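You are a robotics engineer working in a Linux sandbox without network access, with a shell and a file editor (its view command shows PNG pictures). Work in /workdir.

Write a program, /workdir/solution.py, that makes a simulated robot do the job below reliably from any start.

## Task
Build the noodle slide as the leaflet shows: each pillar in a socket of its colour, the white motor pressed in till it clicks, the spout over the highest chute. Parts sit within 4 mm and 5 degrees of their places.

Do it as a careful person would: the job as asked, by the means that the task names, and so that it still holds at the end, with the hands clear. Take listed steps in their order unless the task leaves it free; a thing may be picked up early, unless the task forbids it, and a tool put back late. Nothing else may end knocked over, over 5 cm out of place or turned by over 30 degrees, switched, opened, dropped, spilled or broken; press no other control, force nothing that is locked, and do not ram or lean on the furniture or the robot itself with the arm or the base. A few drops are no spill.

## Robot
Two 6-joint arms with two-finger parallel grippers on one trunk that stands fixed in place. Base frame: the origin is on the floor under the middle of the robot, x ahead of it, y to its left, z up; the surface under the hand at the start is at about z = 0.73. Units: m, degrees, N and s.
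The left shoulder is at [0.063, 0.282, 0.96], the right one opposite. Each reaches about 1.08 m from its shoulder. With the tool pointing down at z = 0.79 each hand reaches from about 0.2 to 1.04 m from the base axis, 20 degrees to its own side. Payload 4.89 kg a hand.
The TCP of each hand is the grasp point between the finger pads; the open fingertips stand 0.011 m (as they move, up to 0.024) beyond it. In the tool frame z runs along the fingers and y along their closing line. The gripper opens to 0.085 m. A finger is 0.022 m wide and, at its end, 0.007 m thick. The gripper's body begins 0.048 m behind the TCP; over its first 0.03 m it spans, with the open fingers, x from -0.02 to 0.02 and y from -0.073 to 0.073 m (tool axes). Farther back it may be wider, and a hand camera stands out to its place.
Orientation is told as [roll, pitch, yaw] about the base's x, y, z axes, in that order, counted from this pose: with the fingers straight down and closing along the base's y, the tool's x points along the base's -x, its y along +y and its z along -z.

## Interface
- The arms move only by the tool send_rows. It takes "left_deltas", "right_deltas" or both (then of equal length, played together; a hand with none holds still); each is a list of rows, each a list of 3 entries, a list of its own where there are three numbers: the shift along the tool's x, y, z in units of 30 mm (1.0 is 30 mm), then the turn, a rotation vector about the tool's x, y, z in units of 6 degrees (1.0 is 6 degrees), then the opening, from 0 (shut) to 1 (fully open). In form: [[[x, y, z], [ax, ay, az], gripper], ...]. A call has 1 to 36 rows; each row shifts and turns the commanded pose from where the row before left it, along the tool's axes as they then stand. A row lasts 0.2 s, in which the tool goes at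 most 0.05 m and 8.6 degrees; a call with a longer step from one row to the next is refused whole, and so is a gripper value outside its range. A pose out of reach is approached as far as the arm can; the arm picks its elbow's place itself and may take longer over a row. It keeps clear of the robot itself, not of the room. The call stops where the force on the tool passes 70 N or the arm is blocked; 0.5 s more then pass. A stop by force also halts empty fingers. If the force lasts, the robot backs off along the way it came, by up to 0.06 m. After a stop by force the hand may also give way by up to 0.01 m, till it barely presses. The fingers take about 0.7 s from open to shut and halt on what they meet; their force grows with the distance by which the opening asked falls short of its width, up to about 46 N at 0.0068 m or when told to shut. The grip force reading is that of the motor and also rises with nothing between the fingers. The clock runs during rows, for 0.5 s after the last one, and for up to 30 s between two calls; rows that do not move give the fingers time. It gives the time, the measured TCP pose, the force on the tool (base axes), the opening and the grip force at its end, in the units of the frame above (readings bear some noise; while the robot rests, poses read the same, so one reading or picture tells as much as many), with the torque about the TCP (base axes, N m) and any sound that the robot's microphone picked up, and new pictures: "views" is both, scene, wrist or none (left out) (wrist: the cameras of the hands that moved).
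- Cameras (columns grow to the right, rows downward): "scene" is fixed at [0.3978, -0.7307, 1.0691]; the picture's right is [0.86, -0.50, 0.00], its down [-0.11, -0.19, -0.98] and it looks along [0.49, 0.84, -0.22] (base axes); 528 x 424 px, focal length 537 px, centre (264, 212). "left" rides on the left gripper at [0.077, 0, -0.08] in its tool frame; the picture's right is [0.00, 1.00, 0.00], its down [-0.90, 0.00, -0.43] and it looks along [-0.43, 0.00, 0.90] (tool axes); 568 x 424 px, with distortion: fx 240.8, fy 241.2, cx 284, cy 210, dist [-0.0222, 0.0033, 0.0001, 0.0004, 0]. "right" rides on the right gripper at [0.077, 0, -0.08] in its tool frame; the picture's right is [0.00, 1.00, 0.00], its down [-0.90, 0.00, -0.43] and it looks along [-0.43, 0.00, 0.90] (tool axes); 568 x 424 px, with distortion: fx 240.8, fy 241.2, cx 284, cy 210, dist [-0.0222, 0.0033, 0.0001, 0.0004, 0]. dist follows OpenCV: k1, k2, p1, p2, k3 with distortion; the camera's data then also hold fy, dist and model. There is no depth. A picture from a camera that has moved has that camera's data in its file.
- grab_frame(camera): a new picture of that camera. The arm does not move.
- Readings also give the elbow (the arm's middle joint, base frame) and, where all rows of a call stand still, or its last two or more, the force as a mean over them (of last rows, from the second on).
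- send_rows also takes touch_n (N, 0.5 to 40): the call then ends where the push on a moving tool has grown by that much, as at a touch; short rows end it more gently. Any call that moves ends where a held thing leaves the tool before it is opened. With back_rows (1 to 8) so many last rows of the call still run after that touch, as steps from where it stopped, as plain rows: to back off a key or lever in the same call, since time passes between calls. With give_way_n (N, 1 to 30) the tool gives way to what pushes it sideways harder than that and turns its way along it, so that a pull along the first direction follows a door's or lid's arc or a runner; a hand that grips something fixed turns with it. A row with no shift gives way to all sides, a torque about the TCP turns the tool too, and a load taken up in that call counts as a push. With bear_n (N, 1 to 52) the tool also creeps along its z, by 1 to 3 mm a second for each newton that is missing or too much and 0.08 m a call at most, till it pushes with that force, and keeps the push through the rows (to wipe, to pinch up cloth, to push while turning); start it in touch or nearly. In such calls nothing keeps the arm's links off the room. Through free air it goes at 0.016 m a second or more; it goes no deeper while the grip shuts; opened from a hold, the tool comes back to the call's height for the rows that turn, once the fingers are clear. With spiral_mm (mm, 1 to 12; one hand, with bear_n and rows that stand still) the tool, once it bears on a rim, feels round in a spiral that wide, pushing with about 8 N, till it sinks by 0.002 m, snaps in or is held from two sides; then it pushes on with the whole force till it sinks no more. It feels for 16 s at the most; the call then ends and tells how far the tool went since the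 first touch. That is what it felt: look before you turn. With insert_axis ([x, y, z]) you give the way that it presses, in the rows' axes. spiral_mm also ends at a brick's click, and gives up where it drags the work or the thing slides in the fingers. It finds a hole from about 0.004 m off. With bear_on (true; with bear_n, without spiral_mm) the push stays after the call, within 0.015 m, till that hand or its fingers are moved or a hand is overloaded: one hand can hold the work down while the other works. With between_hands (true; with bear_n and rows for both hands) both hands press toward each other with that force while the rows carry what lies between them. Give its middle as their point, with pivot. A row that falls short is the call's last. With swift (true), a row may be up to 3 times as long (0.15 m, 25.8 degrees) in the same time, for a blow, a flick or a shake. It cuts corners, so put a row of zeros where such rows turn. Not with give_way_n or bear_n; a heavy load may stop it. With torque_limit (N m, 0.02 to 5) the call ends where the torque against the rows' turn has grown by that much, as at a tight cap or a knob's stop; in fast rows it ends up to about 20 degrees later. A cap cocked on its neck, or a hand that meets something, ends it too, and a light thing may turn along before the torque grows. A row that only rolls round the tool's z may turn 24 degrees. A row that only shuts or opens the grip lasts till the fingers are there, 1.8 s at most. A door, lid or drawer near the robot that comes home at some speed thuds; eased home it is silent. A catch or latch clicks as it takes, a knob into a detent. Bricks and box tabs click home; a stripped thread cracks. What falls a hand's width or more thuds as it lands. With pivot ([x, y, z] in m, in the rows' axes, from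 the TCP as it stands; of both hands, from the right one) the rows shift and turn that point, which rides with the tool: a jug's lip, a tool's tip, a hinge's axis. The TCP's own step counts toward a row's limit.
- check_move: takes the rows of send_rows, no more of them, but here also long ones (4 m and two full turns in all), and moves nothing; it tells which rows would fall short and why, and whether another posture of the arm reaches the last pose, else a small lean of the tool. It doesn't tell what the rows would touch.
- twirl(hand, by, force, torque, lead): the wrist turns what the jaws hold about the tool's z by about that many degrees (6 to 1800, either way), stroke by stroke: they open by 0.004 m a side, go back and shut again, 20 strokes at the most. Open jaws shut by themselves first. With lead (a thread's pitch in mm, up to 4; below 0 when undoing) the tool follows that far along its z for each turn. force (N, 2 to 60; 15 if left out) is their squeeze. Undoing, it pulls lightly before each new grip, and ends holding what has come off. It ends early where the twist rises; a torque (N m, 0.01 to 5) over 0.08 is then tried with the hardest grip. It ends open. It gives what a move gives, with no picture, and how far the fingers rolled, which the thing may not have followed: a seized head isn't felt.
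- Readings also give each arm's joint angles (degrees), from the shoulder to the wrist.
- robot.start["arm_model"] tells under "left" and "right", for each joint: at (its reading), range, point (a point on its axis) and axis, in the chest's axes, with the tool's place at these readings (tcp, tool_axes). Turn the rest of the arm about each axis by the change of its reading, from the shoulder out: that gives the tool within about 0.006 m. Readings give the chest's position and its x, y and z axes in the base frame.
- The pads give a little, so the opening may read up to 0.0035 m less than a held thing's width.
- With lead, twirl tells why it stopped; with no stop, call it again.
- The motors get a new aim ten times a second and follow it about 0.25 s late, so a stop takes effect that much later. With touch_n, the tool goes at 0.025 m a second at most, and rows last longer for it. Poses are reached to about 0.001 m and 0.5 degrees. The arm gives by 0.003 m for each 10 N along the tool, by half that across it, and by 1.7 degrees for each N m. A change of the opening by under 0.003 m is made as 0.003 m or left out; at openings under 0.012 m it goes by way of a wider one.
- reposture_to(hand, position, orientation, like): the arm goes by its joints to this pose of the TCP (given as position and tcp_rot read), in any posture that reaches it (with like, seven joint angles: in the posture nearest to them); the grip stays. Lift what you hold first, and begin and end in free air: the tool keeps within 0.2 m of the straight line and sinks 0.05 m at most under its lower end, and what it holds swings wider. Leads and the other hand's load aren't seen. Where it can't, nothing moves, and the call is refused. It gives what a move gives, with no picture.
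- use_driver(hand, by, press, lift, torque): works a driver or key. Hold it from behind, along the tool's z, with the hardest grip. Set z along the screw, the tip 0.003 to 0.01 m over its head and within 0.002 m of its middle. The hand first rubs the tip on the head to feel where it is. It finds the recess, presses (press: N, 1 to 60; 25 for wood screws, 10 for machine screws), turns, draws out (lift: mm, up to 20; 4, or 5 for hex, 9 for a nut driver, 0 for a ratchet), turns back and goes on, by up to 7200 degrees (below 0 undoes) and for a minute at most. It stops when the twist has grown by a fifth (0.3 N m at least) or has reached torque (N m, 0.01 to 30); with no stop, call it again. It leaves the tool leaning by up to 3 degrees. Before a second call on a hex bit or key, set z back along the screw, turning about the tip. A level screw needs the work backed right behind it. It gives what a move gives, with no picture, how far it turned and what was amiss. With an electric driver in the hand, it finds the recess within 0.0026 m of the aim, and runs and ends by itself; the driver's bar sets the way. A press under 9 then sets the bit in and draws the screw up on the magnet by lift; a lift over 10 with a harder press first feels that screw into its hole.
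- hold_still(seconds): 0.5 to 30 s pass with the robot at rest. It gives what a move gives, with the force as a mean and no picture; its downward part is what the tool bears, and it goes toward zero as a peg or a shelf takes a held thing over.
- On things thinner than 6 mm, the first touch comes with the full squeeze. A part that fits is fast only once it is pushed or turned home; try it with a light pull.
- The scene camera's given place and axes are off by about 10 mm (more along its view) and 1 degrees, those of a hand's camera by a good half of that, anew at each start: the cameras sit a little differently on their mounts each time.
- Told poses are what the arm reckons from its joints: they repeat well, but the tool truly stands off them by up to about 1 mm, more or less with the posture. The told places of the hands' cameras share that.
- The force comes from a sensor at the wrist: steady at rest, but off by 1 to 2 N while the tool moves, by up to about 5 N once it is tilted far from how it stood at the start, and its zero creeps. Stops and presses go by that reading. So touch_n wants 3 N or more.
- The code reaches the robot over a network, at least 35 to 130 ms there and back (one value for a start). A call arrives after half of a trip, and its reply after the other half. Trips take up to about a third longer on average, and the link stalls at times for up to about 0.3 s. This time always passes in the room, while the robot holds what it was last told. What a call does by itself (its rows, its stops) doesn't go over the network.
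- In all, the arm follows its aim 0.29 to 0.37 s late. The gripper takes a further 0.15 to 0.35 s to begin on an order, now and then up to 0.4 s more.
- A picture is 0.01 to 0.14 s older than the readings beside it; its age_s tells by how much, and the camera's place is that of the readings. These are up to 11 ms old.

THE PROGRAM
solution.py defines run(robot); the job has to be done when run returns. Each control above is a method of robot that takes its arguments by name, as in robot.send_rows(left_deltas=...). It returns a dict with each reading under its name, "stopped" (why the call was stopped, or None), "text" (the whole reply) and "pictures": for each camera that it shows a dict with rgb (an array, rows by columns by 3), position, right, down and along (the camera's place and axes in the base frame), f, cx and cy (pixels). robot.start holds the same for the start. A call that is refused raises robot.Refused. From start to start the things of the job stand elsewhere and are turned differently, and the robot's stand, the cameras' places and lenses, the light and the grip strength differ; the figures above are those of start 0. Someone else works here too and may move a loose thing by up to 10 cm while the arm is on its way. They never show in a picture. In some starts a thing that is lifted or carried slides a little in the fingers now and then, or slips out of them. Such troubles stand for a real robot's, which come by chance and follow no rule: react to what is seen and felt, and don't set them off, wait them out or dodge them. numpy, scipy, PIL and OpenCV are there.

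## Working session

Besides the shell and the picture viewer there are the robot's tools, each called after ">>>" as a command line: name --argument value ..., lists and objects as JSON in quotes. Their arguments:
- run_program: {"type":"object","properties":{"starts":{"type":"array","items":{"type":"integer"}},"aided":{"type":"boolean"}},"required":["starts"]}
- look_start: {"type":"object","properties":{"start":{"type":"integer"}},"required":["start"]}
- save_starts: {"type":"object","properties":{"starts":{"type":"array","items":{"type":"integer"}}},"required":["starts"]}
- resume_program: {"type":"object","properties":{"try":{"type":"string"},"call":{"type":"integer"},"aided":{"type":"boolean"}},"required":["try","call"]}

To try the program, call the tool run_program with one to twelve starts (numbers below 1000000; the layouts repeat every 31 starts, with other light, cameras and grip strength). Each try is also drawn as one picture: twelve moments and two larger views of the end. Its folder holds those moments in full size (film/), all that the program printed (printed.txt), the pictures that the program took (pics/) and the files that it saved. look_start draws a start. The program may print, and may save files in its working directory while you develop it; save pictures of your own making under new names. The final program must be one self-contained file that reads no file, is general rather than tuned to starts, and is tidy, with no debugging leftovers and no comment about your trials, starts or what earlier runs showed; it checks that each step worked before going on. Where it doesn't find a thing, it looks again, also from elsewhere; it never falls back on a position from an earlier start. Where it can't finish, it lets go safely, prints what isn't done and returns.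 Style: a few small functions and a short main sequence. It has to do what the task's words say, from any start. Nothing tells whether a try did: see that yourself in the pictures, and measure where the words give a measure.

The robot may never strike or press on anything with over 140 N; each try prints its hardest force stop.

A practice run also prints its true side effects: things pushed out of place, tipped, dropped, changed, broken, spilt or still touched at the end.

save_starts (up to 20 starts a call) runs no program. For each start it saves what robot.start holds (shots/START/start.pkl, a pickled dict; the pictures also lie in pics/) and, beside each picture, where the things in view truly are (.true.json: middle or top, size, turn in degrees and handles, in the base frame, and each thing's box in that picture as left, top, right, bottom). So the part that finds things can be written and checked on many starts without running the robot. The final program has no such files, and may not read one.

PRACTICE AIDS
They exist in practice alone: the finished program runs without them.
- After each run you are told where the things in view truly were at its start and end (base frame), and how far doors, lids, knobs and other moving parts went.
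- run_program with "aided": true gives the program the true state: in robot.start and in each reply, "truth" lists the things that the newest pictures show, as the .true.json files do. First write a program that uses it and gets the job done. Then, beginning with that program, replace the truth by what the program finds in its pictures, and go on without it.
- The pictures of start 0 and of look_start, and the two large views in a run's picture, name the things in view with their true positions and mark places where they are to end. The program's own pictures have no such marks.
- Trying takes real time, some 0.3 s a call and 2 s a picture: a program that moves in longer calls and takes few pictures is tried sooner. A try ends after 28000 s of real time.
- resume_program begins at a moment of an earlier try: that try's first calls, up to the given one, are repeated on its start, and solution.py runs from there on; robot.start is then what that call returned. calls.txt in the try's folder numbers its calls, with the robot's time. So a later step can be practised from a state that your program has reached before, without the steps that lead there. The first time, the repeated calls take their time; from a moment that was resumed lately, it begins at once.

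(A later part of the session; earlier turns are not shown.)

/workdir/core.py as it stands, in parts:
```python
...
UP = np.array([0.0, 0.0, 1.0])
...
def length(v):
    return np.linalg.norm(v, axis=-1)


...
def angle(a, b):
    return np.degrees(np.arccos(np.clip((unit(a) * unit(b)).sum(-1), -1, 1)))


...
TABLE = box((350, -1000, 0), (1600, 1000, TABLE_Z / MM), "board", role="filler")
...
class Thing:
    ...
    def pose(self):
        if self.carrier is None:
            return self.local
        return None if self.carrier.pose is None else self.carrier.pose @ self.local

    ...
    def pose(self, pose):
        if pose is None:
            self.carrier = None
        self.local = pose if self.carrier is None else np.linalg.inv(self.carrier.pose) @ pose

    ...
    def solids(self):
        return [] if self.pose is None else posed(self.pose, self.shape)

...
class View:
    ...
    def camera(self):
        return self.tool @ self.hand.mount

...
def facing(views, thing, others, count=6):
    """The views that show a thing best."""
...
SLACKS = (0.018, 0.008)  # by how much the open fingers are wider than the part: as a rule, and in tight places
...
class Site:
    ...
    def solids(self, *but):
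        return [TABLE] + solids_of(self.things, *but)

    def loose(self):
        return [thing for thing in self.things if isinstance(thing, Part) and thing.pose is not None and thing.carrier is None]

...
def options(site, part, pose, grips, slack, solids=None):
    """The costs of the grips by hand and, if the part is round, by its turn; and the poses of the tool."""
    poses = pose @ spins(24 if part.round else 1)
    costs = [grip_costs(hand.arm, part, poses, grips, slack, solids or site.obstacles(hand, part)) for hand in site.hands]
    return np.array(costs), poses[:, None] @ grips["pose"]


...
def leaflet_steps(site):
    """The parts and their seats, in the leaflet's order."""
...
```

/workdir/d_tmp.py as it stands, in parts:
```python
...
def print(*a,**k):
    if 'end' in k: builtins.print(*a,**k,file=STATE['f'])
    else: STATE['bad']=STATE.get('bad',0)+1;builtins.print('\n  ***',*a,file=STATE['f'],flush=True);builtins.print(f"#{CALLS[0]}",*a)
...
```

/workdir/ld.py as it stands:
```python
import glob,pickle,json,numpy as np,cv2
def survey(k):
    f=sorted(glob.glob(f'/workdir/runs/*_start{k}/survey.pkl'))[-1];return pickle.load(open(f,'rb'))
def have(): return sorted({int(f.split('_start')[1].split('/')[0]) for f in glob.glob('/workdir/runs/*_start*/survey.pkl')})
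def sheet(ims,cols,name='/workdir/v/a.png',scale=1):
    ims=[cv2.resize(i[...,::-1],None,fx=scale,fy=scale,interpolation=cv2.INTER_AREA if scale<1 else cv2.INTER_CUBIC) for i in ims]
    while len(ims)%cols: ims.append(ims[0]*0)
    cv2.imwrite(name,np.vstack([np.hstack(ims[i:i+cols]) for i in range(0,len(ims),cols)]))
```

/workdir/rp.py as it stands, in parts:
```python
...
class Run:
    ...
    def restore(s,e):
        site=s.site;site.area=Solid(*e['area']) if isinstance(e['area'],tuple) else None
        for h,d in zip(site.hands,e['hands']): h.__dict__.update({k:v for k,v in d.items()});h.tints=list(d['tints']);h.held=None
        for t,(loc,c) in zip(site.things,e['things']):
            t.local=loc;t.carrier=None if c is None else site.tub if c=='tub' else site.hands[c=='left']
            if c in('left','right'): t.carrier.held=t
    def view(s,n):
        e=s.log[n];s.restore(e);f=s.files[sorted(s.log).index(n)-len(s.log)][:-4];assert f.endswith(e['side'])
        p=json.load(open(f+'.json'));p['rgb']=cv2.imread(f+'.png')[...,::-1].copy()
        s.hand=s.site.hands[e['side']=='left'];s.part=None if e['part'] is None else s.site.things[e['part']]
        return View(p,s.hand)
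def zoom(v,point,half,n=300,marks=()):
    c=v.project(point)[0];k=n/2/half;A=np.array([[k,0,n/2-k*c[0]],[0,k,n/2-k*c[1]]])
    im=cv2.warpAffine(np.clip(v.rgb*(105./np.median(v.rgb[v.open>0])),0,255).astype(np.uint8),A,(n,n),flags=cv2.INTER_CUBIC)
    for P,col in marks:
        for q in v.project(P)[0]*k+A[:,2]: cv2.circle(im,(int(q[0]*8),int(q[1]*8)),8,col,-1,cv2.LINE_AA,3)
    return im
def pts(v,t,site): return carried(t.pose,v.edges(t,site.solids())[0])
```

>>> run_program --starts '[26,27,28,32,34,36,38,40]' --aided true

```text
start 26: the program ran to its end; ended at 634 s after 234 calls; force stops 0; side effects: none; picture: runs/020_start26/film.png
truly, at the start (base frame, m): noodle slide tub middle [0.756, -0.038, 0.748], turned -88.0 degrees; blue-banded pillar middle [0.874, -0.265, 0.83], turned -90.0 degrees; blue-banded pillar middle [0.874, -0.445, 0.83], turned -90.0 degrees; bamboo chute middle [0.705, 0.255, 0.768], turned -93.0 degrees; white-banded pillar middle [0.798, -0.265, 0.807], turned -90.0 degrees; white-banded pillar middle [0.874, -0.385, 0.807], turned -90.0 degrees; bamboo chute middle [0.775, 0.251, 0.768], turned -93.0 degrees; yellow-banded pillar middle [0.722, -0.325, 0.783], turned -90.0 degrees; yellow-banded pillar middle [0.722, -0.445, 0.783], turned -90.0 degrees; bamboo chute middle [0.845, 0.248, 0.768], turned -93.0 degrees; red-banded pillar middle [0.974, -0.139, 0.755], turned -157.0 degrees; red-banded pillar middle [1.022, -0.288, 0.755], turned 127.0 degrees; bamboo chute middle [0.915, 0.245, 0.768], turned -93.0 degrees; riser pipe middle [0.798, -0.325, 0.798], turned -90.0 degrees; riser pipe middle [0.798, -0.445, 0.798], turned -90.0 degrees; noodle basket middle [0.603, 0.224, 0.75],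 turned -26.0 degrees
truly, at the end (base frame, m): noodle slide tub middle [0.756, -0.039, 0.748], turned -89.0 degrees; blue-banded pillar middle [0.874, -0.265, 0.83], turned -90.0 degrees; blue-banded pillar middle [0.874, -0.445, 0.83], turned -90.0 degrees; bamboo chute middle [0.705, 0.255, 0.768], turned -91.0 degrees; white-banded pillar middle [0.798, -0.265, 0.807], turned -90.0 degrees; white-banded pillar middle [0.874, -0.385, 0.807], turned -90.0 degrees; bamboo chute middle [0.775, 0.251, 0.768], turned -93.0 degrees; yellow-banded pillar middle [0.722, -0.325, 0.783], turned -90.0 degrees; yellow-banded pillar middle [0.722, -0.445, 0.783], turned -90.0 degrees; bamboo chute middle [0.845, 0.248, 0.768], turned -93.0 degrees; red-banded pillar middle [1.019, -0.09, 0.742], turned 179.0 degrees; red-banded pillar middle [1.022, -0.288, 0.755], turned 127.0 degrees; bamboo chute middle [0.915, 0.245, 0.768], turned -93.0 degrees; riser pipe middle [0.798, -0.325, 0.798], turned -90.0 degrees; riser pipe middle [0.798, -0.445, 0.798], turned -90.0 degrees; noodle basket middle [0.848, 0.018, 0.762], turned -42.0 degrees
#61 basket: dropped
#122 motor: dropped
#192 red pillar: dropped
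#232 red pillar: no grip reaches both the part and its seat
#232 red pillar: no grip reaches both the part and its seat
#232 red pillar: no grip reaches both the part and its seat
#232 red pillar: no grip reaches both the part and its seat
#232 red pillar: no grip reaches both the part and its seat
#232 red pillar: no grip reaches both the part and its seat
#232 red pillar: no grip reaches both the part and its seat
#232 Stopped, as the red pillar could not be placed. Not built in: red pillar, red pillar, chute, yellow pillar, yellow pillar, chute, white pillar, white pillar, chute, blue pillar, blue pillar, chute, riser, riser, spout, black pillar, dish.
#234 cpu 297 real 1091 MB 243

start 27: the program ran to its end; ended at 1178 s after 473 calls; force stops 0; side effects: none; picture: runs/020_start27/film.png
truly, at the start (base frame, m): noodle slide tub middle [0.764, 0.174, 0.748], turned 10.0 degrees; blue-banded pillar middle [0.894, -0.046, 0.83], turned -89.0 degrees; blue-banded pillar middle [0.897, -0.226, 0.83], turned -89.0 degrees; bamboo chute middle [0.698, 0.491, 0.768], turned -90.0 degrees; white-banded pillar middle [0.818, -0.047, 0.807], turned -89.0 degrees; white-banded pillar middle [0.896, -0.166, 0.807], turned -89.0 degrees; bamboo chute middle [0.768, 0.492, 0.768], turned -90.0 degrees; yellow-banded pillar middle [0.743, -0.109, 0.783], turned -89.0 degrees; yellow-banded pillar middle [0.745, -0.229, 0.783], turned -89.0 degrees; bamboo chute middle [0.838, 0.493, 0.768], turned -90.0 degrees; red-banded pillar middle [0.592, -0.076, 0.755], turned 159.0 degrees; red-banded pillar middle [0.973, -0.325, 0.755], turned -154.0 degrees; bamboo chute middle [0.908, 0.493, 0.768], turned -90.0 degrees; riser pipe middle [0.819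, -0.107, 0.798], turned -89.0 degrees; riser pipe middle [0.821, -0.227, 0.798], turned -89.0 degrees; noodle basket middle [0.612, 0.404, 0.75], turned -89.0 degrees
truly, at the end (base frame, m): noodle slide tub middle [0.764, 0.174, 0.748], turned 10.0 degrees; blue-banded pillar middle [1.258, -0.216, 0.742], turned -18.0 degrees; blue-banded pillar middle [0.817, 0.27, 0.837], turned -25.0 degrees; bamboo chute middle [0.698, 0.491, 0.768], turned -90.0 degrees; white-banded pillar middle [0.872, 0.224, 0.814], turned -80.0 degrees; white-banded pillar middle [0.884, 0.155, 0.814], turned -169.0 degrees; bamboo chute middle [0.875, 0.208, 0.903], turned -80.0 degrees; yellow-banded pillar middle [0.838, 0.1, 0.79], turned -79.0 degrees; yellow-banded pillar middle [0.769, 0.088, 0.79], turned 136.0 degrees; bamboo chute middle [0.822, 0.098, 0.856], turned -169.0 degrees; red-banded pillar middle [0.703, 0.204, 0.767], turned 126.0 degrees; red-banded pillar middle [0.715, 0.135, 0.767], turned -133.0 degrees; bamboo chute middle [0.713, 0.151, 0.809], turned 100.0 degrees; riser pipe middle [0.819, -0.107, 0.798], turned -89.0 degrees; riser pipe middle [0.821, -0.227, 0.798], turned -89.0 degrees; noodle basket middle [0.694, 0.256, 0.762], turned -155.0 degrees
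#173 yellow pillar: dropped
#257 chute: dropped
#379 blue pillar: dropped
#439 blue pillar: dropped
#471 blue pillar: no grip reaches both the part and its seat
#471 blue pillar: no grip reaches both the part and its seat
#471 blue pillar: no grip reaches both the part and its seat
#471 blue pillar: no grip reaches both the part and its seat
#471 blue pillar: no grip reaches both the part and its seat
#471 blue pillar: no grip reaches both the part and its seat
#471 blue pillar: no grip reaches both the part and its seat
#471 Stopped, as the blue pillar could not be placed. Not built in: blue pillar, chute, riser, riser, spout, black pillar, dish.
#473 cpu 300 real 1736 MB 301

start 28: the program ran to its end; ended at 534 s after 226 calls; force stops 0; side effects: slide red1 on the floor; picture: runs/020_start28/film.png
truly, at the start (base frame, m): noodle slide tub middle [0.788, 0.159, 0.748], turned -87.0 degrees; blue-banded pillar middle [0.928, -0.05, 0.83], turned -87.0 degrees; blue-banded pillar middle [0.938, -0.23, 0.83], turned -87.0 degrees; bamboo chute middle [0.773, 0.473, 0.768], turned -91.0 degrees; white-banded pillar middle [0.853, -0.054, 0.807], turned -87.0 degrees; white-banded pillar middle [0.935, -0.17, 0.807], turned -87.0 degrees; bamboo chute middle [0.843, 0.471, 0.768], turned -91.0 degrees; yellow-banded pillar middle [0.78, -0.118, 0.783], turned -87.0 degrees; yellow-banded pillar middle [0.786, -0.238, 0.783], turned -87.0 degrees; bamboo chute middle [0.913, 0.47, 0.768], turned -91.0 degrees; red-banded pillar middle [1.0, 0.087, 0.755], turned -43.0 degrees; red-banded pillar middle [0.642, -0.076, 0.755], turned -148.0 degrees; bamboo chute middle [0.983, 0.468, 0.768], turned -91.0 degrees; riser pipe middle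 [0.856, -0.114, 0.798], turned -87.0 degrees; riser pipe middle [0.862, -0.234, 0.798], turned -87.0 degrees; noodle basket middle [0.664, 0.436, 0.75], turned 104.0 degrees
truly, at the end (base frame, m): noodle slide tub middle [0.788, 0.159, 0.748], turned -87.0 degrees; blue-banded pillar middle [0.928, -0.05, 0.83], turned -87.0 degrees; blue-banded pillar middle [0.938, -0.23, 0.83], turned -87.0 degrees; bamboo chute middle [0.773, 0.473, 0.768], turned -91.0 degrees; white-banded pillar middle [0.853, -0.054, 0.807], turned -87.0 degrees; white-banded pillar middle [0.935, -0.17, 0.807], turned -87.0 degrees; bamboo chute middle [0.843, 0.471, 0.768], turned -91.0 degrees; yellow-banded pillar middle [0.78, -0.118, 0.783], turned -87.0 degrees; yellow-banded pillar middle [0.786, -0.238, 0.783], turned -87.0 degrees; bamboo chute middle [0.913, 0.47, 0.768], turned -91.0 degrees; red-banded pillar middle [0.755, 0.213, 0.767], turned -38.0 degrees; red-banded pillar middle [0.635, -0.129, 0.012], turned -68.0 degrees; bamboo chute middle [0.983, 0.468, 0.768], turned -91.0 degrees; riser pipe middle [0.856, -0.114, 0.798], turned -87.0 degrees; riser pipe middle [0.862, -0.234, 0.798], turned -87.0 degrees; noodle basket middle [0.878, 0.22, 0.762], turned 137.0 degrees
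#54 basket: dropped
#164 red pillar: dropped
#224 Stopped, as the red pillar could not be placed. Not built in: red pillar, chute, yellow pillar, yellow pillar, chute, white pillar, white pillar, chute, blue pillar, blue pillar, chute, riser, riser, spout, black pillar, dish.
#226 cpu 80 real 758 MB 299

start 32: the program ran to its end; ended at 410 s after 138 calls; force stops 0; side effects: slide pump on the floor; picture: runs/020_start32/film.png
truly, at the start (base frame, m): noodle slide tub middle [0.618, -0.006, 0.748], turned -90.0 degrees; blue-banded pillar middle [0.855, -0.253, 0.83], turned -87.0 degrees; blue-banded pillar middle [0.865, -0.433, 0.83], turned -87.0 degrees; bamboo chute middle [0.595, 0.269, 0.768], turned -90.0 degrees; white-banded pillar middle [0.779, -0.257, 0.807], turned -87.0 degrees; white-banded pillar middle [0.861, -0.373, 0.807], turned -87.0 degrees; bamboo chute middle [0.665, 0.269, 0.768], turned -90.0 degrees; yellow-banded pillar middle [0.706, -0.321, 0.783], turned -87.0 degrees; yellow-banded pillar middle [0.713, -0.441, 0.783], turned -87.0 degrees; bamboo chute middle [0.735, 0.269, 0.768], turned -90.0 degrees; red-banded pillar middle [0.867, -0.051, 0.755], turned -87.0 degrees; red-banded pillar middle [0.539, -0.391, 0.755], turned 173.0 degrees; bamboo chute middle [0.805, 0.269, 0.768], turned -90.0 degrees; riser pipe middle [0.782, -0.317, 0.798], turned -87.0 degrees; riser pipe middle [0.789, -0.437, 0.798], turned -87.0 degrees; noodle basket middle [0.557, 0.43, 0.75], turned -63.0 degrees
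truly, at the end (base frame, m): noodle slide tub middle [0.618, -0.006, 0.748], turned -90.0 degrees; blue-banded pillar middle [0.855, -0.253, 0.83], turned -87.0 degrees; blue-banded pillar middle [0.865, -0.433, 0.83], turned -87.0 degrees; bamboo chute middle [0.595, 0.269, 0.768], turned -90.0 degrees; white-banded pillar middle [0.779, -0.257, 0.807], turned -87.0 degrees; white-banded pillar middle [0.861, -0.373, 0.807], turned -87.0 degrees; bamboo chute middle [0.665, 0.269, 0.768], turned -90.0 degrees; yellow-banded pillar middle [0.706, -0.321, 0.783], turned -87.0 degrees; yellow-banded pillar middle [0.713, -0.441, 0.783], turned -87.0 degrees; bamboo chute middle [0.735, 0.269, 0.768], turned -90.0 degrees; red-banded pillar middle [0.867, -0.051, 0.755], turned -87.0 degrees; red-banded pillar middle [0.539, -0.391, 0.755], turned 173.0 degrees; bamboo chute middle [0.805, 0.269, 0.768], turned -90.0 degrees; riser pipe middle [0.782, -0.317, 0.798], turned -87.0 degrees; riser pipe middle [0.789, -0.437, 0.798], turned -87.0 degrees; noodle basket middle [0.711, 0.05, 0.762], turned -17.0 degrees
#75 motor: the right hand did not arrive: stopped in row 7 (right hand): the held thing left the tool; the commanded pose is now the measured one
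#136 Stopped, as the motor could not be placed. Not built in: motor, red pillar, red pillar, chute, yellow pillar, yellow pillar, chute, white pillar, white pillar, chute, blue pillar, blue pillar, chute, riser, riser, spout, black pillar, dish.
#138 cpu 86 real 582 MB 308

start 34: the program ran to its end; ended at 1192 s after 423 calls; force stops 0; side effects: none; picture: runs/020_start34/film.png
truly, at the start (base frame, m): noodle slide tub middle [0.67, -0.039, 0.748], turned -93.0 degrees; blue-banded pillar middle [0.824, -0.265, 0.83], turned -90.0 degrees; blue-banded pillar middle [0.824, -0.445, 0.83], turned -90.0 degrees; bamboo chute middle [0.678, 0.297, 0.768], turned -88.0 degrees; white-banded pillar middle [0.748, -0.265, 0.807], turned -90.0 degrees; white-banded pillar middle [0.824, -0.385, 0.807], turned -90.0 degrees; bamboo chute middle [0.748, 0.299, 0.768], turned -88.0 degrees; yellow-banded pillar middle [0.672, -0.325, 0.783], turned -90.0 degrees; yellow-banded pillar middle [0.672, -0.445, 0.783], turned -90.0 degrees; bamboo chute middle [0.818, 0.301, 0.768], turned -88.0 degrees; red-banded pillar middle [0.876, -0.044, 0.755], turned -19.0 degrees; red-banded pillar middle [0.964, -0.44, 0.755], turned 128.0 degrees; bamboo chute middle [0.888, 0.303, 0.768], turned -88.0 degrees; riser pipe middle [0.748, -0.325, 0.798], turned -90.0 degrees; riser pipe middle [0.748, -0.445, 0.798], turned -90.0 degrees; noodle basket middle [0.551, 0.182, 0.75], turned 128.0 degrees
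truly, at the end (base frame, m): noodle slide tub middle [0.67, -0.039, 0.748], turned -93.0 degrees; blue-banded pillar middle [0.824, -0.265, 0.83], turned -90.0 degrees; blue-banded pillar middle [0.824, -0.445, 0.83], turned -90.0 degrees; bamboo chute middle [0.678, 0.297, 0.768], turned -88.0 degrees; white-banded pillar middle [0.624, -0.152, 0.814], turned -138.0 degrees; white-banded pillar middle [0.889, -0.388, 0.76], turned -94.0 degrees; bamboo chute middle [0.748, 0.299, 0.768], turned -88.0 degrees; yellow-banded pillar middle [0.582, -0.095, 0.79], turned -62.0 degrees; yellow-banded pillar middle [0.586, -0.025, 0.79], turned 12.0 degrees; bamboo chute middle [0.583, -0.078, 0.856], turned 87.0 degrees; red-banded pillar middle [0.713, 0.014, 0.767], turned -21.0 degrees; red-banded pillar middle [0.643, 0.017, 0.767], turned 170.0 degrees; bamboo chute middle [0.66, 0.017, 0.809], turned -3.0 degrees; riser pipe middle [0.748, -0.325, 0.798], turned -90.0 degrees; riser pipe middle [0.748, -0.445, 0.798], turned -90.0 degrees; noodle basket middle [0.766, 0.011, 0.762], turned 109.0 degrees
#181 chute: dropped
#339 white pillar: dropped
#422 white pillar: no grip reaches both the part and its seat
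#422 white pillar: no grip reaches both the part and its seat
#422 white pillar: no grip reaches both the part and its seat
#422 white pillar: no grip reaches both the part and its seat
#422 white pillar: no grip reaches both the part and its seat
#422 white pillar: no grip reaches both the part and its seat
#422 white pillar: no grip reaches both the part and its seat
#422 white pillar: no grip reaches both the part and its seat
#422 Stopped, as the white pillar could not be placed. Not built in: white pillar, chute, blue pillar, blue pillar, chute, riser, riser, spout, black pillar, dish.
#423 enough
#423 cpu 792 real 2116 MB 296

start 36: the program ran to its end; ended at 632 s after 255 calls; force stops 0; side effects: none; picture: runs/020_start36/film.png
truly, at the start (base frame, m): noodle slide tub middle [0.767, 0.06, 0.748], turned -89.0 degrees; blue-banded pillar middle [0.865, -0.156, 0.83], turned -89.0 degrees; blue-banded pillar middle [0.868, -0.336, 0.83], turned -89.0 degrees; bamboo chute middle [0.723, 0.348, 0.768], turned -93.0 degrees; white-banded pillar middle [0.789, -0.157, 0.807], turned -89.0 degrees; white-banded pillar middle [0.867, -0.276, 0.807], turned -89.0 degrees; bamboo chute middle [0.793, 0.345, 0.768], turned -93.0 degrees; yellow-banded pillar middle [0.714, -0.218, 0.783], turned -89.0 degrees; yellow-banded pillar middle [0.716, -0.338, 0.783], turned -89.0 degrees; bamboo chute middle [0.863, 0.341, 0.768], turned -93.0 degrees; red-banded pillar middle [0.994, 0.019, 0.755], turned 72.0 degrees; red-banded pillar middle [0.994, -0.114, 0.755], turned -127.0 degrees; bamboo chute middle [0.933, 0.337, 0.768], turned -93.0 degrees; riser pipe middle [0.79, -0.217, 0.798], turned -89.0 degrees; riser pipe middle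 [0.792, -0.337, 0.798], turned -89.0 degrees; noodle basket middle [0.635, 0.289, 0.75], turned 166.0 degrees
truly, at the end (base frame, m): noodle slide tub middle [0.767, 0.061, 0.748], turned -89.0 degrees; blue-banded pillar middle [0.865, -0.156, 0.83], turned -89.0 degrees; blue-banded pillar middle [0.868, -0.336, 0.83], turned -89.0 degrees; bamboo chute middle [0.724, 0.35, 0.768], turned -93.0 degrees; white-banded pillar middle [0.789, -0.157, 0.807], turned -89.0 degrees; white-banded pillar middle [0.867, -0.276, 0.807], turned -89.0 degrees; bamboo chute middle [0.793, 0.345, 0.768], turned -93.0 degrees; yellow-banded pillar middle [0.714, -0.218, 0.783], turned -89.0 degrees; yellow-banded pillar middle [0.716, -0.338, 0.783], turned -89.0 degrees; bamboo chute middle [0.863, 0.341, 0.768], turned -93.0 degrees; red-banded pillar middle [0.994, 0.019, 0.755], turned 72.0 degrees; red-banded pillar middle [0.994, -0.114, 0.755], turned -127.0 degrees; bamboo chute middle [0.933, 0.337, 0.768], turned -93.0 degrees; riser pipe middle [0.79, -0.217, 0.798], turned -89.0 degrees; riser pipe middle [0.792, -0.337, 0.798], turned -89.0 degrees; noodle basket middle [0.859, 0.118, 0.762], turned -151.0 degrees
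#45 basket: it is not where it was
#101 motor: dropped
#182 motor: the motor did not click
#222 motor: the left hand did not arrive: stopped in row 17 (left hand): the held thing left the tool; the commanded pose is now the measured one
#254 motor: no grip reaches both the part and its seat
#254 motor: no grip reaches both the part and its seat
#254 motor: no grip reaches both the part and its seat
#254 motor: no grip reaches both the part and its seat
#254 motor: no grip reaches both the part and its seat
#254 Stopped, as the motor could not be placed. Not built in: motor, red pillar, red pillar, chute, yellow pillar, yellow pillar, chute, white pillar, white pillar, chute, blue pillar, blue pillar, chute, riser, riser, spout, black pillar, dish.
#255 enough
#255 cpu 133 real 946 MB 228

start 38: the program ran to its end; ended at 920 s after 377 calls; force stops 0; side effects: none; picture: runs/020_start38/film.png
truly, at the start (base frame, m): noodle slide tub middle [0.71, -0.055, 0.748], turned -91.0 degrees; blue-banded pillar middle [0.878, -0.255, 0.83], turned -90.0 degrees; blue-banded pillar middle [0.878, -0.435, 0.83], turned -90.0 degrees; bamboo chute middle [0.653, 0.26, 0.768], turned -95.0 degrees; white-banded pillar middle [0.802, -0.255, 0.807], turned -90.0 degrees; white-banded pillar middle [0.878, -0.375, 0.807], turned -90.0 degrees; bamboo chute middle [0.722, 0.253, 0.768], turned -95.0 degrees; yellow-banded pillar middle [0.726, -0.315, 0.783], turned -90.0 degrees; yellow-banded pillar middle [0.726, -0.435, 0.783], turned -90.0 degrees; bamboo chute middle [0.792, 0.247, 0.768], turned -95.0 degrees; red-banded pillar middle [0.609, -0.518, 0.755], turned -56.0 degrees; red-banded pillar middle [0.745, -0.515, 0.755], turned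 38.0 degrees; bamboo chute middle [0.862, 0.241, 0.768], turned -95.0 degrees; riser pipe middle [0.802, -0.315, 0.798], turned -90.0 degrees; riser pipe middle [0.802, -0.435, 0.798], turned -90.0 degrees; noodle basket middle [0.534, 0.29, 0.75], turned -73.0 degrees
truly, at the end (base frame, m): noodle slide tub middle [0.71, -0.055, 0.748], turned -91.0 degrees; blue-banded pillar middle [0.878, -0.255, 0.83], turned -90.0 degrees; bamboo chute middle [0.653, 0.26, 0.768], turned -95.0 degrees; white-banded pillar middle [0.802, -0.255, 0.807], turned -90.0 degrees; bamboo chute middle [0.722, 0.253, 0.768], turned -95.0 degrees; yellow-banded pillar middle [0.625, -0.044, 0.79], turned 0.0 degrees; yellow-banded pillar middle [0.65, -0.126, 0.754], turned -23.0 degrees; bamboo chute middle [0.792, 0.247, 0.768], turned -95.0 degrees; red-banded pillar middle [0.681, 0.001, 0.767], turned 7.0 degrees; red-banded pillar middle [0.751, 0.0, 0.767], turned -68.0 degrees; bamboo chute middle [0.698, 0.001, 0.809], turned -1.0 degrees; riser pipe middle [0.802, -0.315, 0.798], turned -90.0 degrees; noodle basket middle [0.804, 0.0, 0.762], turned -86.0 degrees; water spout middle [0.579, -0.412, 0.74], turned 99.0 degrees; black-banded pillar middle [0.878, -0.315, 0.854], turned -90.0 degrees; relish dish middle [0.811, -0.506, 0.747], turned 83.0 degrees
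#53 basket: dropped
#157 red pillar: dropped
#291 yellow pillar: dropped
#330 yellow pillar: the right hand did not arrive: stopped in row 22 (right hand): the held thing left the tool; the commanded pose is now the measured one
#376 yellow pillar: no grip reaches both the part and its seat
#376 yellow pillar: no grip reaches both the part and its seat
#376 yellow pillar: no grip reaches both the part and its seat
#376 yellow pillar: no grip reaches both the part and its seat
#376 yellow pillar: no grip reaches both the part and its seat
#376 yellow pillar: no grip reaches both the part and its seat
#376 yellow pillar: no grip reaches both the part and its seat
#376 yellow pillar: no grip reaches both the part and its seat
#376 Stopped, as the yellow pillar could not be placed. Not built in: yellow pillar, chute, white pillar, white pillar, chute, blue pillar, blue pillar, chute, riser, riser, spout, black pillar, dish.
#377 enough
#377 cpu 245 real 1341 MB 248

start 40: the program ran to its end; ended at 483 s after 160 calls; force stops 0; side effects: none; picture: runs/020_start40/film.png
truly, at the start (base frame, m): noodle slide tub middle [0.755, 0.065, 0.748], turned -179.0 degrees; blue-banded pillar middle [0.81, -0.125, 0.83], turned -88.0 degrees; blue-banded pillar middle [0.816, -0.304, 0.83], turned -88.0 degrees; bamboo chute middle [0.646, 0.442, 0.768], turned -85.0 degrees; white-banded pillar middle [0.734, -0.127, 0.807], turned -88.0 degrees; white-banded pillar middle [0.814, -0.245, 0.807], turned -88.0 degrees; bamboo chute middle [0.716, 0.449, 0.768], turned -85.0 degrees; yellow-banded pillar middle [0.66, -0.189, 0.783], turned -88.0 degrees; yellow-banded pillar middle [0.664, -0.309, 0.783], turned -88.0 degrees; bamboo chute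 middle [0.786, 0.455, 0.768], turned -85.0 degrees; red-banded pillar middle [0.538, 0.024, 0.755], turned -64.0 degrees; red-banded pillar middle [0.925, -0.291, 0.755], turned 12.0 degrees; bamboo chute middle [0.782, 0.278, 0.761], turned -10.0 degrees; riser pipe middle [0.736, -0.187, 0.798], turned -88.0 degrees; riser pipe middle [0.74, -0.307, 0.798], turned -88.0 degrees; noodle basket middle [0.559, 0.356, 0.75], turned -114.0 degrees
truly, at the end (base frame, m): noodle slide tub middle [0.755, 0.065, 0.748], turned -179.0 degrees; blue-banded pillar middle [0.81, -0.125, 0.83], turned -88.0 degrees; blue-banded pillar middle [0.816, -0.304, 0.83], turned -88.0 degrees; bamboo chute middle [0.646, 0.442, 0.768], turned -85.0 degrees; white-banded pillar middle [0.734, -0.127, 0.807], turned -88.0 degrees; white-banded pillar middle [0.814, -0.245, 0.807], turned -88.0 degrees; bamboo chute middle [0.716, 0.448, 0.768], turned -85.0 degrees; yellow-banded pillar middle [0.66, -0.189, 0.783], turned -88.0 degrees; yellow-banded pillar middle [0.664, -0.309, 0.783], turned -88.0 degrees; bamboo chute middle [0.786, 0.455, 0.768], turned -85.0 degrees; red-banded pillar middle [0.538, 0.024, 0.755], turned -64.0 degrees; red-banded pillar middle [0.925, -0.291, 0.755], turned 12.0 degrees; bamboo chute middle [0.782, 0.278, 0.761], turned -10.0 degrees; riser pipe middle [0.736, -0.187, 0.798], turned -88.0 degrees; riser pipe middle [0.74, -0.307, 0.798], turned -88.0 degrees; noodle basket middle [0.812, -0.027, 0.762], turned 161.0 degrees
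#60 basket: dropped
#126 motor: dropped
#158 motor: no grip reaches both the part and its seat
#158 motor: no grip reaches both the part and its seat
#158 motor: no grip reaches both the part and its seat
#158 motor: no grip reaches both the part and its seat
#158 motor: no grip reaches both the part and its seat
#158 motor: no grip reaches both the part and its seat
#158 motor: no grip reaches both the part and its seat
#158 Stopped, as the motor could not be placed. Not built in: motor, red pillar, red pillar, chute, yellow pillar, yellow pillar, chute, white pillar, white pillar, chute, blue pillar, blue pillar, chute, riser, riser, spout, black pillar, dish.
#160 cpu 204 real 775 MB 242
```

```bash
cd /workdir; for k in 26 27 28 32 34 36 38 40; do echo "=== $k"; grep -A4 -E "DROP|left the tool|not where|not click" runs/020_start$k/log.txt | grep -v "no grip" | grep -v '^$' | grep -v "dropped" | cut -c1-330; done
```

```text
=== 26
  DROP#61 basket row 5/20 at [ 708.9   90.6 1012.1] 
  TRUTH#64 basket [712. 130. 783.] tilt23 off - 
  FIND#87 basket (array([711.1, 131.1, 783.9]), 23, np.float64(0.49)) cpu 12 
--
  DROP#122 motor row 0/27 at [699.2 397.9 869.8] 
  FIND#154 motor (array([729.2, 445.6, 753.5]), 89, np.float64(0.57)) cpu 59 
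#154 398s motor l53/38 [729.2 445.6 753.5]  ght#158:52/0.7/0d f6:0.4 ght#162:52/0.2/0d f30:0.9 hold#165:42/1.1/-0.0d w46.1 
--
  DROP#192 red pillar row 0/14 at [ 912.7 -137.6  903.8] 
  TRUTH#195 red [1019.  -90.  742.] tilt90 off [   2.  -198.    13.9] 
  FIND#232 red pillar (array([1018.2,  -90.6,  742. ]), 93, np.float64(0.39)) cpu 65 
=== 27
  DROP#173 yellow pillar row 0/32 at [ 718.4 -202.5  979.4] 
  TRUTH#176 yellow [ 745. -229.  783.] tilt0 off [ -1.5 120.2   0.9] 
  FIND#200 yellow pillar (array([ 745.3, -229. ,  783.3]), 0, np.float64(0.53)) cpu 15 
--
  DROP#257 chute row 1/14 at [859.1 315.8 848.1] 
  TRUTH#260 chute [847. 447. 782.] tilt1 off [-78.2  45.8 -13.4] 
  FIND#283 chute (array([847.8, 447.8, 781.8]), 1, np.float64(0.62)) cpu 140 
--
  DROP#379 blue pillar row 0/31 at [ 921.2 -224.3 1023.2] 
  TRUTH#382 blue [ 856. -227.  838.] tilt29 off [ 38.5 181.   -7.7] 
  FIND#407 blue pillar (array([ 856.1, -227.2,  838.3]), 29, np.float64(0.53)) cpu 17 
--
  DROP#439 blue pillar row 2/21 at [ 776.9   20.3 1078.1] 
  TRUTH#442 blue [1258. -216.  742.] tilt90 off [-440.2  485.8   95.5] 
  FIND#471 blue pillar (array([1258. , -217. ,  740.8]), 90, np.float64(0.36)) cpu 20 
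=== 28
  DROP#54 basket row 0/18 at [732.3 360.  846.1] 
  TRUTH#57 basket [710. 418. 750.] tilt0 off - 
  FIND#80 basket (array([710.4, 417.7, 749.9]), 0, np.float64(0.56)) cpu 11 
--
  DROP#164 red pillar row 0/15 at [670.3 -44.9 846.2] 
  TRUTH#167 red [ 635. -129.   12.] tilt90 off [119.4 340.8 755. ] 
  FIND#224 red pillar False cpu 33 
=== 32
  !#75 stopped in row 7 (right hand): the held thing left the tool; the commanded pose is now the measured one F [-0.4 -0.1 -1. ] w 20.4 <#75 heard: thud > 
  *** motor: the right hand did not arrive: stopped in row 7 (right hand): the held thing left the tool; the commanded pose is now the measured one
<#76 heard: thud > 
  TRUTH#104 white [ 779. -257.  807.] tilt0 off [  81.8 -115.8    0.4] 
  FIND#136 motor False cpu 57 
  *** Stopped, as the motor could not be placed. Not built in: motor, red pillar, red pillar, chute, yellow pillar, yellow pillar, chute, white pillar, white pillar, chute, blue pillar, blue pillar, chute, riser, riser, spout, black pillar, dish.
=== 34
  DROP#181 chute row 0/18 at [865.8 306.3 899.9] 
  TRUTH#184 chute [888. 303. 768.] tilt0 off [-70.3  -1.7   0.5] 
  FIND#242 chute (array([887.6, 303.7, 768.2]), 0, np.float64(0.65)) cpu 296 
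--
  DROP#339 white pillar row 0/20 at [ 796.1 -388.9  905.3] 
  TRUTH#342 white [ 889. -388.  760.] tilt106 off [-140.8  122.1   47.2] 
  FIND#400 white pillar (array([ 888.8, -388.7,  760.7]), 105, np.float64(0.58)) cpu 172 
=== 36
  *** basket: it is not where it was
  FIND#71 basket (array([637.8, 352.2, 749.9]), 0, np.float64(0.58)) cpu 11 
#71 190s basket l0/0 [637.8 352.2 749.9]  ght#75:51/0.5/0d f6:0.4 ght#78:47/0.3/0d f30:0.8 hold#81:48/0.5/0.1d w57.1 
    put hold#83:47/0.1/0.0d tub:77/0.5 f5:5.9 tub:78/0.2 ted#89:54/0.7/0d miss0.7/0.2 
--
  DROP#101 motor row 14/26 at [783.9 204.4 929.3] 
  FIND#127 motor (array([718. , 236.3, 780.8]), 145, np.float64(0.53)) cpu 10 
#127 325s motor l56/0 [718.  236.3 780.8] STATION ght#131:64/0.6/1d f6:0.8 ght#135:64/0.2/0d f30:0.9 hold#140:47/0.4/-0.1d w45.6 
--
  *** motor: the motor did not click
#182 451s motor l0/0 [849.4 181.5 767.1]  ght#185:44/0.7/0d f6:0.5 ght#189:43/0.8/0d f30:0.6 SLID#194:44/9.2/-12.4d w45.6 
    put hold#196:51/0.2/-0.1d f5:15.8 SLID#203:41/4.7/5.6d hold#205:48/0.2/-0.1d hold#207:49/0.0/0.0d f5:11.0 ted#211:49/1.3/0d miss1.3/0.2 
#211 504s motor l7/7 [629.7 284.2 755. ]  ght#213:50/1.5/0d f6:0.6 ght#217:48/0.5/0d f30:0.9 hold#221:41/0.3/-0.1d w45.6 
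--
  !#222 stopped in row 17 (left hand): the held thing left the tool; the commanded pose is now the measured one F [-0.3  0.  -0.1] w 28.1 <#222 heard: thud > 
  *** motor: the left hand did not arrive: stopped in row 17 (left hand): the held thing left the tool; the commanded pose is now the measured one
  FIND#254 motor (array([860.2, 190.3, 768.7]), 70, np.float64(0.31)) cpu 12 
=== 38
  DROP#53 basket row 0/20 at [535.2 290.3 931.5] 
  TRUTH#56 basket [532. 293. 750.] tilt0 off - 
  FIND#92 basket (array([532.6, 293.2, 750.3]), 0, np.float64(0.57)) cpu 24 
--
  DROP#157 red pillar row 0/21 at [ 708.1 -510.9  952.2] 
  TRUTH#160 red [ 720. -609.  742.] tilt90 off [-111.5   91.1   13.6] 
  FIND#191 red pillar (array([ 719.5, -609.7,  742.3]), 89, np.float64(0.44)) cpu 15 
--
  DROP#291 yellow pillar row 0/23 at [ 725.7 -436.2  979.1] 
  TRUTH#294 yellow [ 726. -435.  783.] tilt0 off [  0.4 119.6   0.7] 
  FIND#318 yellow pillar (array([ 726.2, -436.1,  783.2]), 1, np.float64(0.51)) cpu 4 
--
  !#330 stopped in row 22 (right hand): the held thing left the tool; the commanded pose is now the measured one F [ 1.2 -1.1  1.3] w 0.0 
  *** yellow pillar: the right hand did not arrive: stopped in row 22 (right hand): the held thing left the tool; the commanded pose is now the measured one
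  TRUTH#333 yellow [ 650. -126.  754.] tilt90 off [  75.9 -189.7   29.9] 
  FIND#356 yellow pillar (array([ 650.5, -126.5,  753.7]), 90, np.float64(0.34)) cpu 16 
#356 828s yellow pillar r15/15 [ 726.  -315.9  783.8]  ght#360:62/0.1/0d f6:1.1 ght#364:59/0.6/0d f30:0.4 hold#369:48/0.3/-0.3d w24.0 
=== 40
  DROP#60 basket row 0/26 at [603.1 318.9 810.2] 
  TRUTH#63 basket [584. 357. 750.] tilt0 off - 
  FIND#92 basket (array([584.2, 357.4, 750.4]), 0, np.float64(0.54)) cpu 62 
--
  DROP#126 motor row 0/27 at [562.2 494.2 879. ] 
  FIND#158 motor (array([591.7, 415.2, 753.3]), 90, np.float64(0.52)) cpu 62 
```

```bash
cd /workdir && cat runs/020_start32/log.txt | cut -c1-400; echo; sed -n 72,78p runs/020_start32/calls.txt | cut -c1-300; echo; grep -v "no grip" runs/020_start36/log.txt | grep -v '^$' | tail -n 22 | cut -c1-400; grep -v "no grip" runs/020_start38/log.txt | grep -v '^$' | tail -n 12 | cut -c1-400
```

```text
tub78 lea53 bla39 blu39 blu37 whi49 whi39 yel43 yel38 dis61 red51 red42 chu61 chu58 chu57 chu56 ris49 ris48 mot53 bas52 spo44 pil63 chu46 
#41 104s basket l0/0 [556.8 430.4 750.5]  ght#45:47/0.9/0d f6:0.6 ght#49:46/0.5/0d f30:0.8 hold#53:46/0.7/-0.0d w56.1 
    put hold#55:47/0.1/0.1d tub:77/0.9 f5:6.0 tub:75/0.1 ted#61:54/0.7/0d miss0.7/0.3 
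#61 163s motor r0/0 [513.2 265.7 755.6]  ght#65:66/0.3/0d f6:0.8 ght#69:67/0.2/0d f30:0.4 hold#74:61/0.8/-0.2d w45.6 
    put 
  !#75 stopped in row 7 (right hand): the held thing left the tool; the commanded pose is now the measured one F [-0.4 -0.1 -1. ] w 20.4 <#75 heard: thud > 
  *** motor: the right hand did not arrive: stopped in row 7 (right hand): the held thing left the tool; the commanded pose is now the measured one
<#76 heard: thud > 
  TRUTH#104 white [ 779. -257.  807.] tilt0 off [  81.8 -115.8    0.4] 
  FIND#136 motor False cpu 57 
  *** Stopped, as the motor could not be placed. Not built in: motor, red pillar, red pillar, chute, yellow pillar, yellow pillar, chute, white pillar, white pillar, chute, blue pillar, blue pillar, chute, riser, riser, spout, black pillar, dish.

  *** cpu 86 real 582 MB 308

72 189.5 s send_rows
73 192.0 s send_rows
74 192.1 s grab_frame
75 195.0 s send_rows
76 196.8 s send_rows
77 199.3 s send_rows
78 199.4 s grab_frame

  FIND#71 basket (array([637.8, 352.2, 749.9]), 0, np.float64(0.58)) cpu 11 
#71 190s basket l0/0 [637.8 352.2 749.9]  ght#75:51/0.5/0d f6:0.4 ght#78:47/0.3/0d f30:0.8 hold#81:48/0.5/0.1d w57.1 
    put hold#83:47/0.1/0.0d tub:77/0.5 f5:5.9 tub:78/0.2 ted#89:54/0.7/0d miss0.7/0.2 
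#89 235s motor l0/0 [611.5 423.9 755.2]  ght#92:62/0.3/0d f6:0.8 ght#95:62/0.2/0d f30:0.5 hold#99:57/0.5/-0.2d w45.1 <#100 heard: thud > 
  DROP#101 motor row 14/26 at [783.9 204.4 929.3] 
  *** motor: dropped
  FIND#127 motor (array([718. , 236.3, 780.8]), 145, np.float64(0.53)) cpu 10 
#127 325s motor l56/0 [718.  236.3 780.8] STATION ght#131:64/0.6/1d f6:0.8 ght#135:64/0.2/0d f30:0.9 hold#140:47/0.4/-0.1d w45.6 
    put hold#142:60/0.1/-0.0d f5:5.6 ted#148:62/1.1/2d miss1.1/1.8 
#148 382s motor l60/30 [638.5 513.  753. ]  ght#150:40/0.5/0d f6:1.0 ght#154:43/0.7/1d f30:1.1 hold#159:46/2.2/0.2d w45.6 
    put hold#161:40/0.1/0.1d tub:64/0.2 f14:5.7 tub:66/0.5 ted#170:38/1.6/1d miss1.6/0.7 f10:4.9 bear30 [ 0.   0.  -0.1] F [-7.8  1.8 29.7] bear42 [ 0.1 -0.1  0. ] F [-11.8   2.5  42.8] bear52 [ 0.1  0.  -0.1] F [-14.    3.2  51.6] bear52 [0.2 0.  0. ] F [-12.4   0.9  51.6] 
  *** motor: the motor did not click
#182 451s motor l0/0 [849.4 181.5 767.1]  ght#185:44/0.7/0d f6:0.5 ght#189:43/0.8/0d f30:0.6 SLID#194:44/9.2/-12.4d w45.6 
    put hold#196:51/0.2/-0.1d f5:15.8 SLID#203:41/4.7/5.6d hold#205:48/0.2/-0.1d hold#207:49/0.0/0.0d f5:11.0 ted#211:49/1.3/0d miss1.3/0.2 
#211 504s motor l7/7 [629.7 284.2 755. ]  ght#213:50/1.5/0d f6:0.6 ght#217:48/0.5/0d f30:0.9 hold#221:41/0.3/-0.1d w45.6 
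    put 
  !#222 stopped in row 17 (left hand): the held thing left the tool; the commanded pose is now the measured one F [-0.3  0.  -0.1] w 28.1 <#222 heard: thud > 
  *** motor: the left hand did not arrive: stopped in row 17 (left hand): the held thing left the tool; the commanded pose is now the measured one
  FIND#254 motor (array([860.2, 190.3, 768.7]), 70, np.float64(0.31)) cpu 12 
  *** Stopped, as the motor could not be placed. Not built in: motor, red pillar, red pillar, chute, yellow pillar, yellow pillar, chute, white pillar, white pillar, chute, blue pillar, blue pillar, chute, riser, riser, spout, black pillar, dish.
  *** enough
  *** cpu 133 real 946 MB 228
  FIND#318 yellow pillar (array([ 726.2, -436.1,  783.2]), 1, np.float64(0.51)) cpu 4 
#318 740s yellow pillar r16/15 [ 726.2 -436.1  783.2]  ght#322:64/0.3/0d f6:0.6 ght#325:60/0.9/0d f30:0.3 hold#329:51/0.8/-0.3d w24.0 
    put 
  !#330 stopped in row 22 (right hand): the held thing left the tool; the commanded pose is now the measured one F [ 1.2 -1.1  1.3] w 0.0 
  *** yellow pillar: the right hand did not arrive: stopped in row 22 (right hand): the held thing left the tool; the commanded pose is now the measured one
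  TRUTH#333 yellow [ 650. -126.  754.] tilt90 off [  75.9 -189.7   29.9] 
  FIND#356 yellow pillar (array([ 650.5, -126.5,  753.7]), 90, np.float64(0.34)) cpu 16 
#356 828s yellow pillar r15/15 [ 726.  -315.9  783.8]  ght#360:62/0.1/0d f6:1.1 ght#364:59/0.6/0d f30:0.4 hold#369:48/0.3/-0.3d w24.0 
    put hold#371:53/0.2/-0.2d tub:78/0.1 f14:5.8 tub:77/0.4 ted#376:59/0.3/0d miss0.3/0.2 
  *** Stopped, as the yellow pillar could not be placed. Not built in: yellow pillar, chute, white pillar, white pillar, chute, blue pillar, blue pillar, chute, riser, riser, spout, black pillar, dish.
  *** enough
  *** cpu 245 real 1341 MB 248
```

View /workdir/runs/020_start32/film.png

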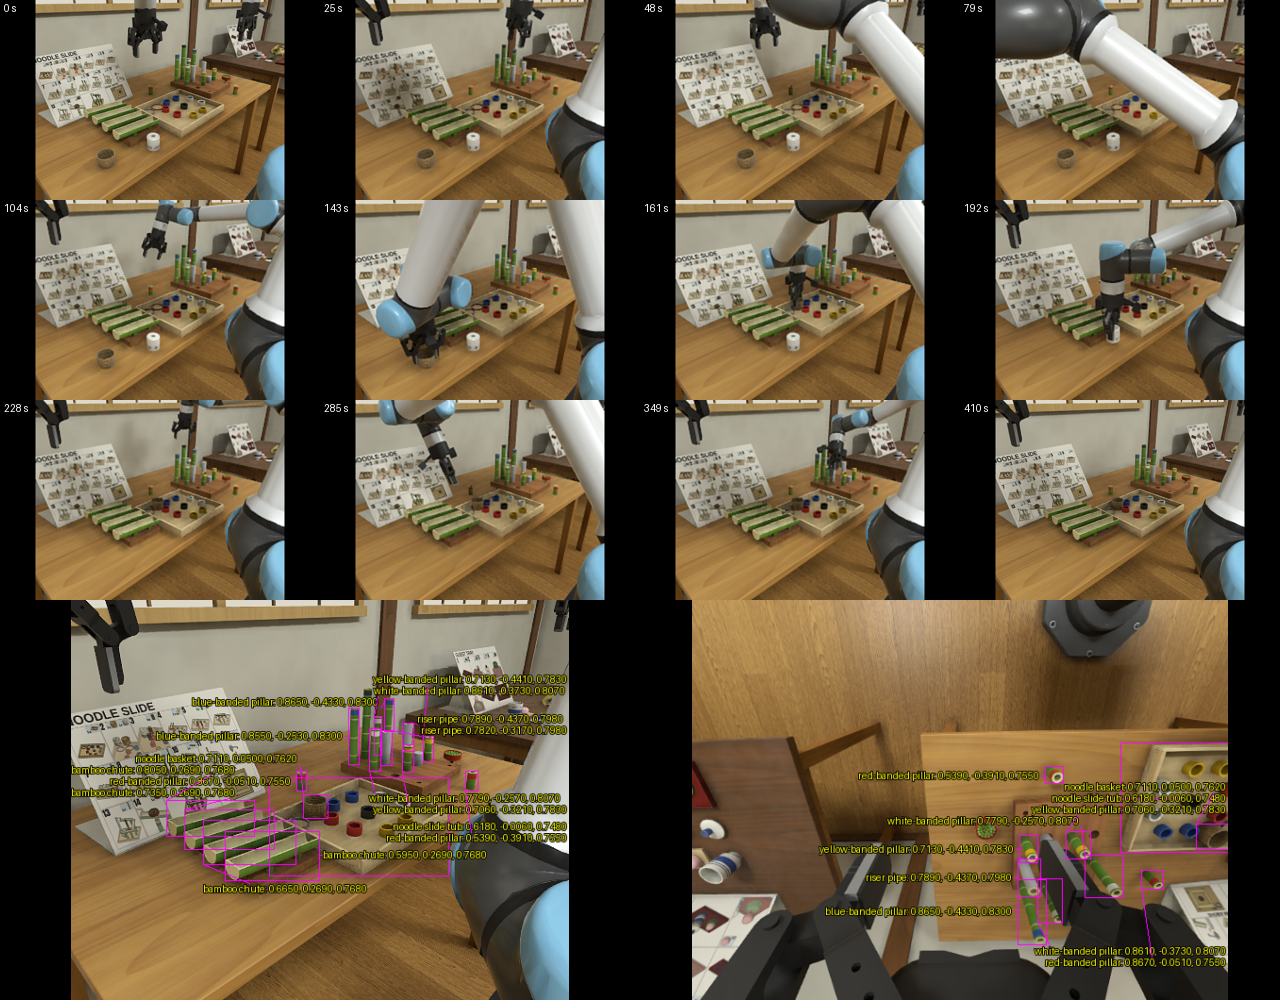

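```bash
cd /workdir && cat > t50.py <<'E'
"""cases of fallen parts from logged runs"""
from rp import *
CASES=[('020_start26',232,'red'),('020_start27',471,'blue'),('020_start34',400,'white'),('020_start36',254,'motor'),('020_start38',356,'yellow'),('020_start40',158,'motor')]
def case(run,n,kind):
    R=Run(run);R.restore(R.marks[n]);s=R.site
    part=max((t for t in s.kit[kind] if t.carrier is None),key=lambda t:angle(t.pose[:3,2],UP))
    steps=leaflet_steps(s)
    for p,seat in steps:
        if p.carrier is s.tub: p.seat=seat
    p,seat=next((p,q) for p,q in steps if p.carrier is None)
    return R,s,part,p,seat
if __name__=='__main__':
    ims=[]
    for c in CASES:
        R=Run(c[0]);ns=[n for n in sorted(R.log) if n<=c[1]][-36:];V=[R.view(n) for n in ns]
        R2,s,part,p,seat=case(*c)
        for v in facing(V,part,s.solids(part),2): ims.append(zoom(v,part.centre,.13*240/length(v.camera[:3,3]-part.centre),330,[(pts(v,part,s),(255,0,0))]))
        print(c,part.centre,part.pose[:3,2],part.pose[:3,1])
        for nm,sol in(('table',[TABLE]),('fixed',s.solids(part,*s.loose())),('all',s.solids(part))):
            print('   ',nm,[np.isfinite(options(s,part,part.pose,part.grips,sl,sol)[0]).sum((1,2)) for sl in SLACKS])
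    sheet(ims,4)
E
python t50.py
```

```text
('020_start26', 232, 'red') [ 1.02 -0.09  0.74] [ 0.02  1.   -0.04] [-1.    0.02  0.  ]
    table [array([0, 0]), array([0, 0])]
    fixed [array([0, 0]), array([0, 0])]
    all [array([0, 0]), array([0, 0])]
('020_start27', 471, 'blue') [ 1.26 -0.22  0.74] [0.31 0.95 0.  ] [-0.95  0.3   0.03]
    table [array([0, 0]), array([0, 0])]
    fixed [array([0, 0]), array([0, 0])]
    all [array([0, 0]), array([0, 0])]
('020_start34', 400, 'white') [ 0.89 -0.39  0.76] [ 0.96  0.05 -0.27] [-0.05  1.   -0.  ]
    table [array([89,  0]), array([95,  0])]
    fixed [array([40,  0]), array([49,  0])]
    all [array([3, 0]), array([3, 0])]
('020_start36', 254, 'motor') [0.86 0.19 0.77] [-0.92 -0.19  0.34] [ 0.2  -0.98 -0.  ]
    table [array([202, 274]), array([208, 299])]
    fixed [array([0, 0]), array([0, 0])]
    all [array([0, 0]), array([0, 0])]
('020_start38', 356, 'yellow') [ 0.65 -0.13  0.75] [-0.4  -0.92  0.  ] [ 0.92 -0.4  -0.  ]
    table [array([184, 104]), array([239, 135])]
    fixed [array([1, 1]), array([1, 1])]
    all [array([1, 1]), array([1, 1])]
('020_start40', 158, 'motor') [0.59 0.42 0.75] [ 0.42 -0.91 -0.  ] [ 0.91  0.42 -0.01]
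    table [array([24, 60]), array([24, 60])]
    fixed [array([0, 0]), array([0, 0])]
    all [array([0, 0]), array([0, 0])]
```

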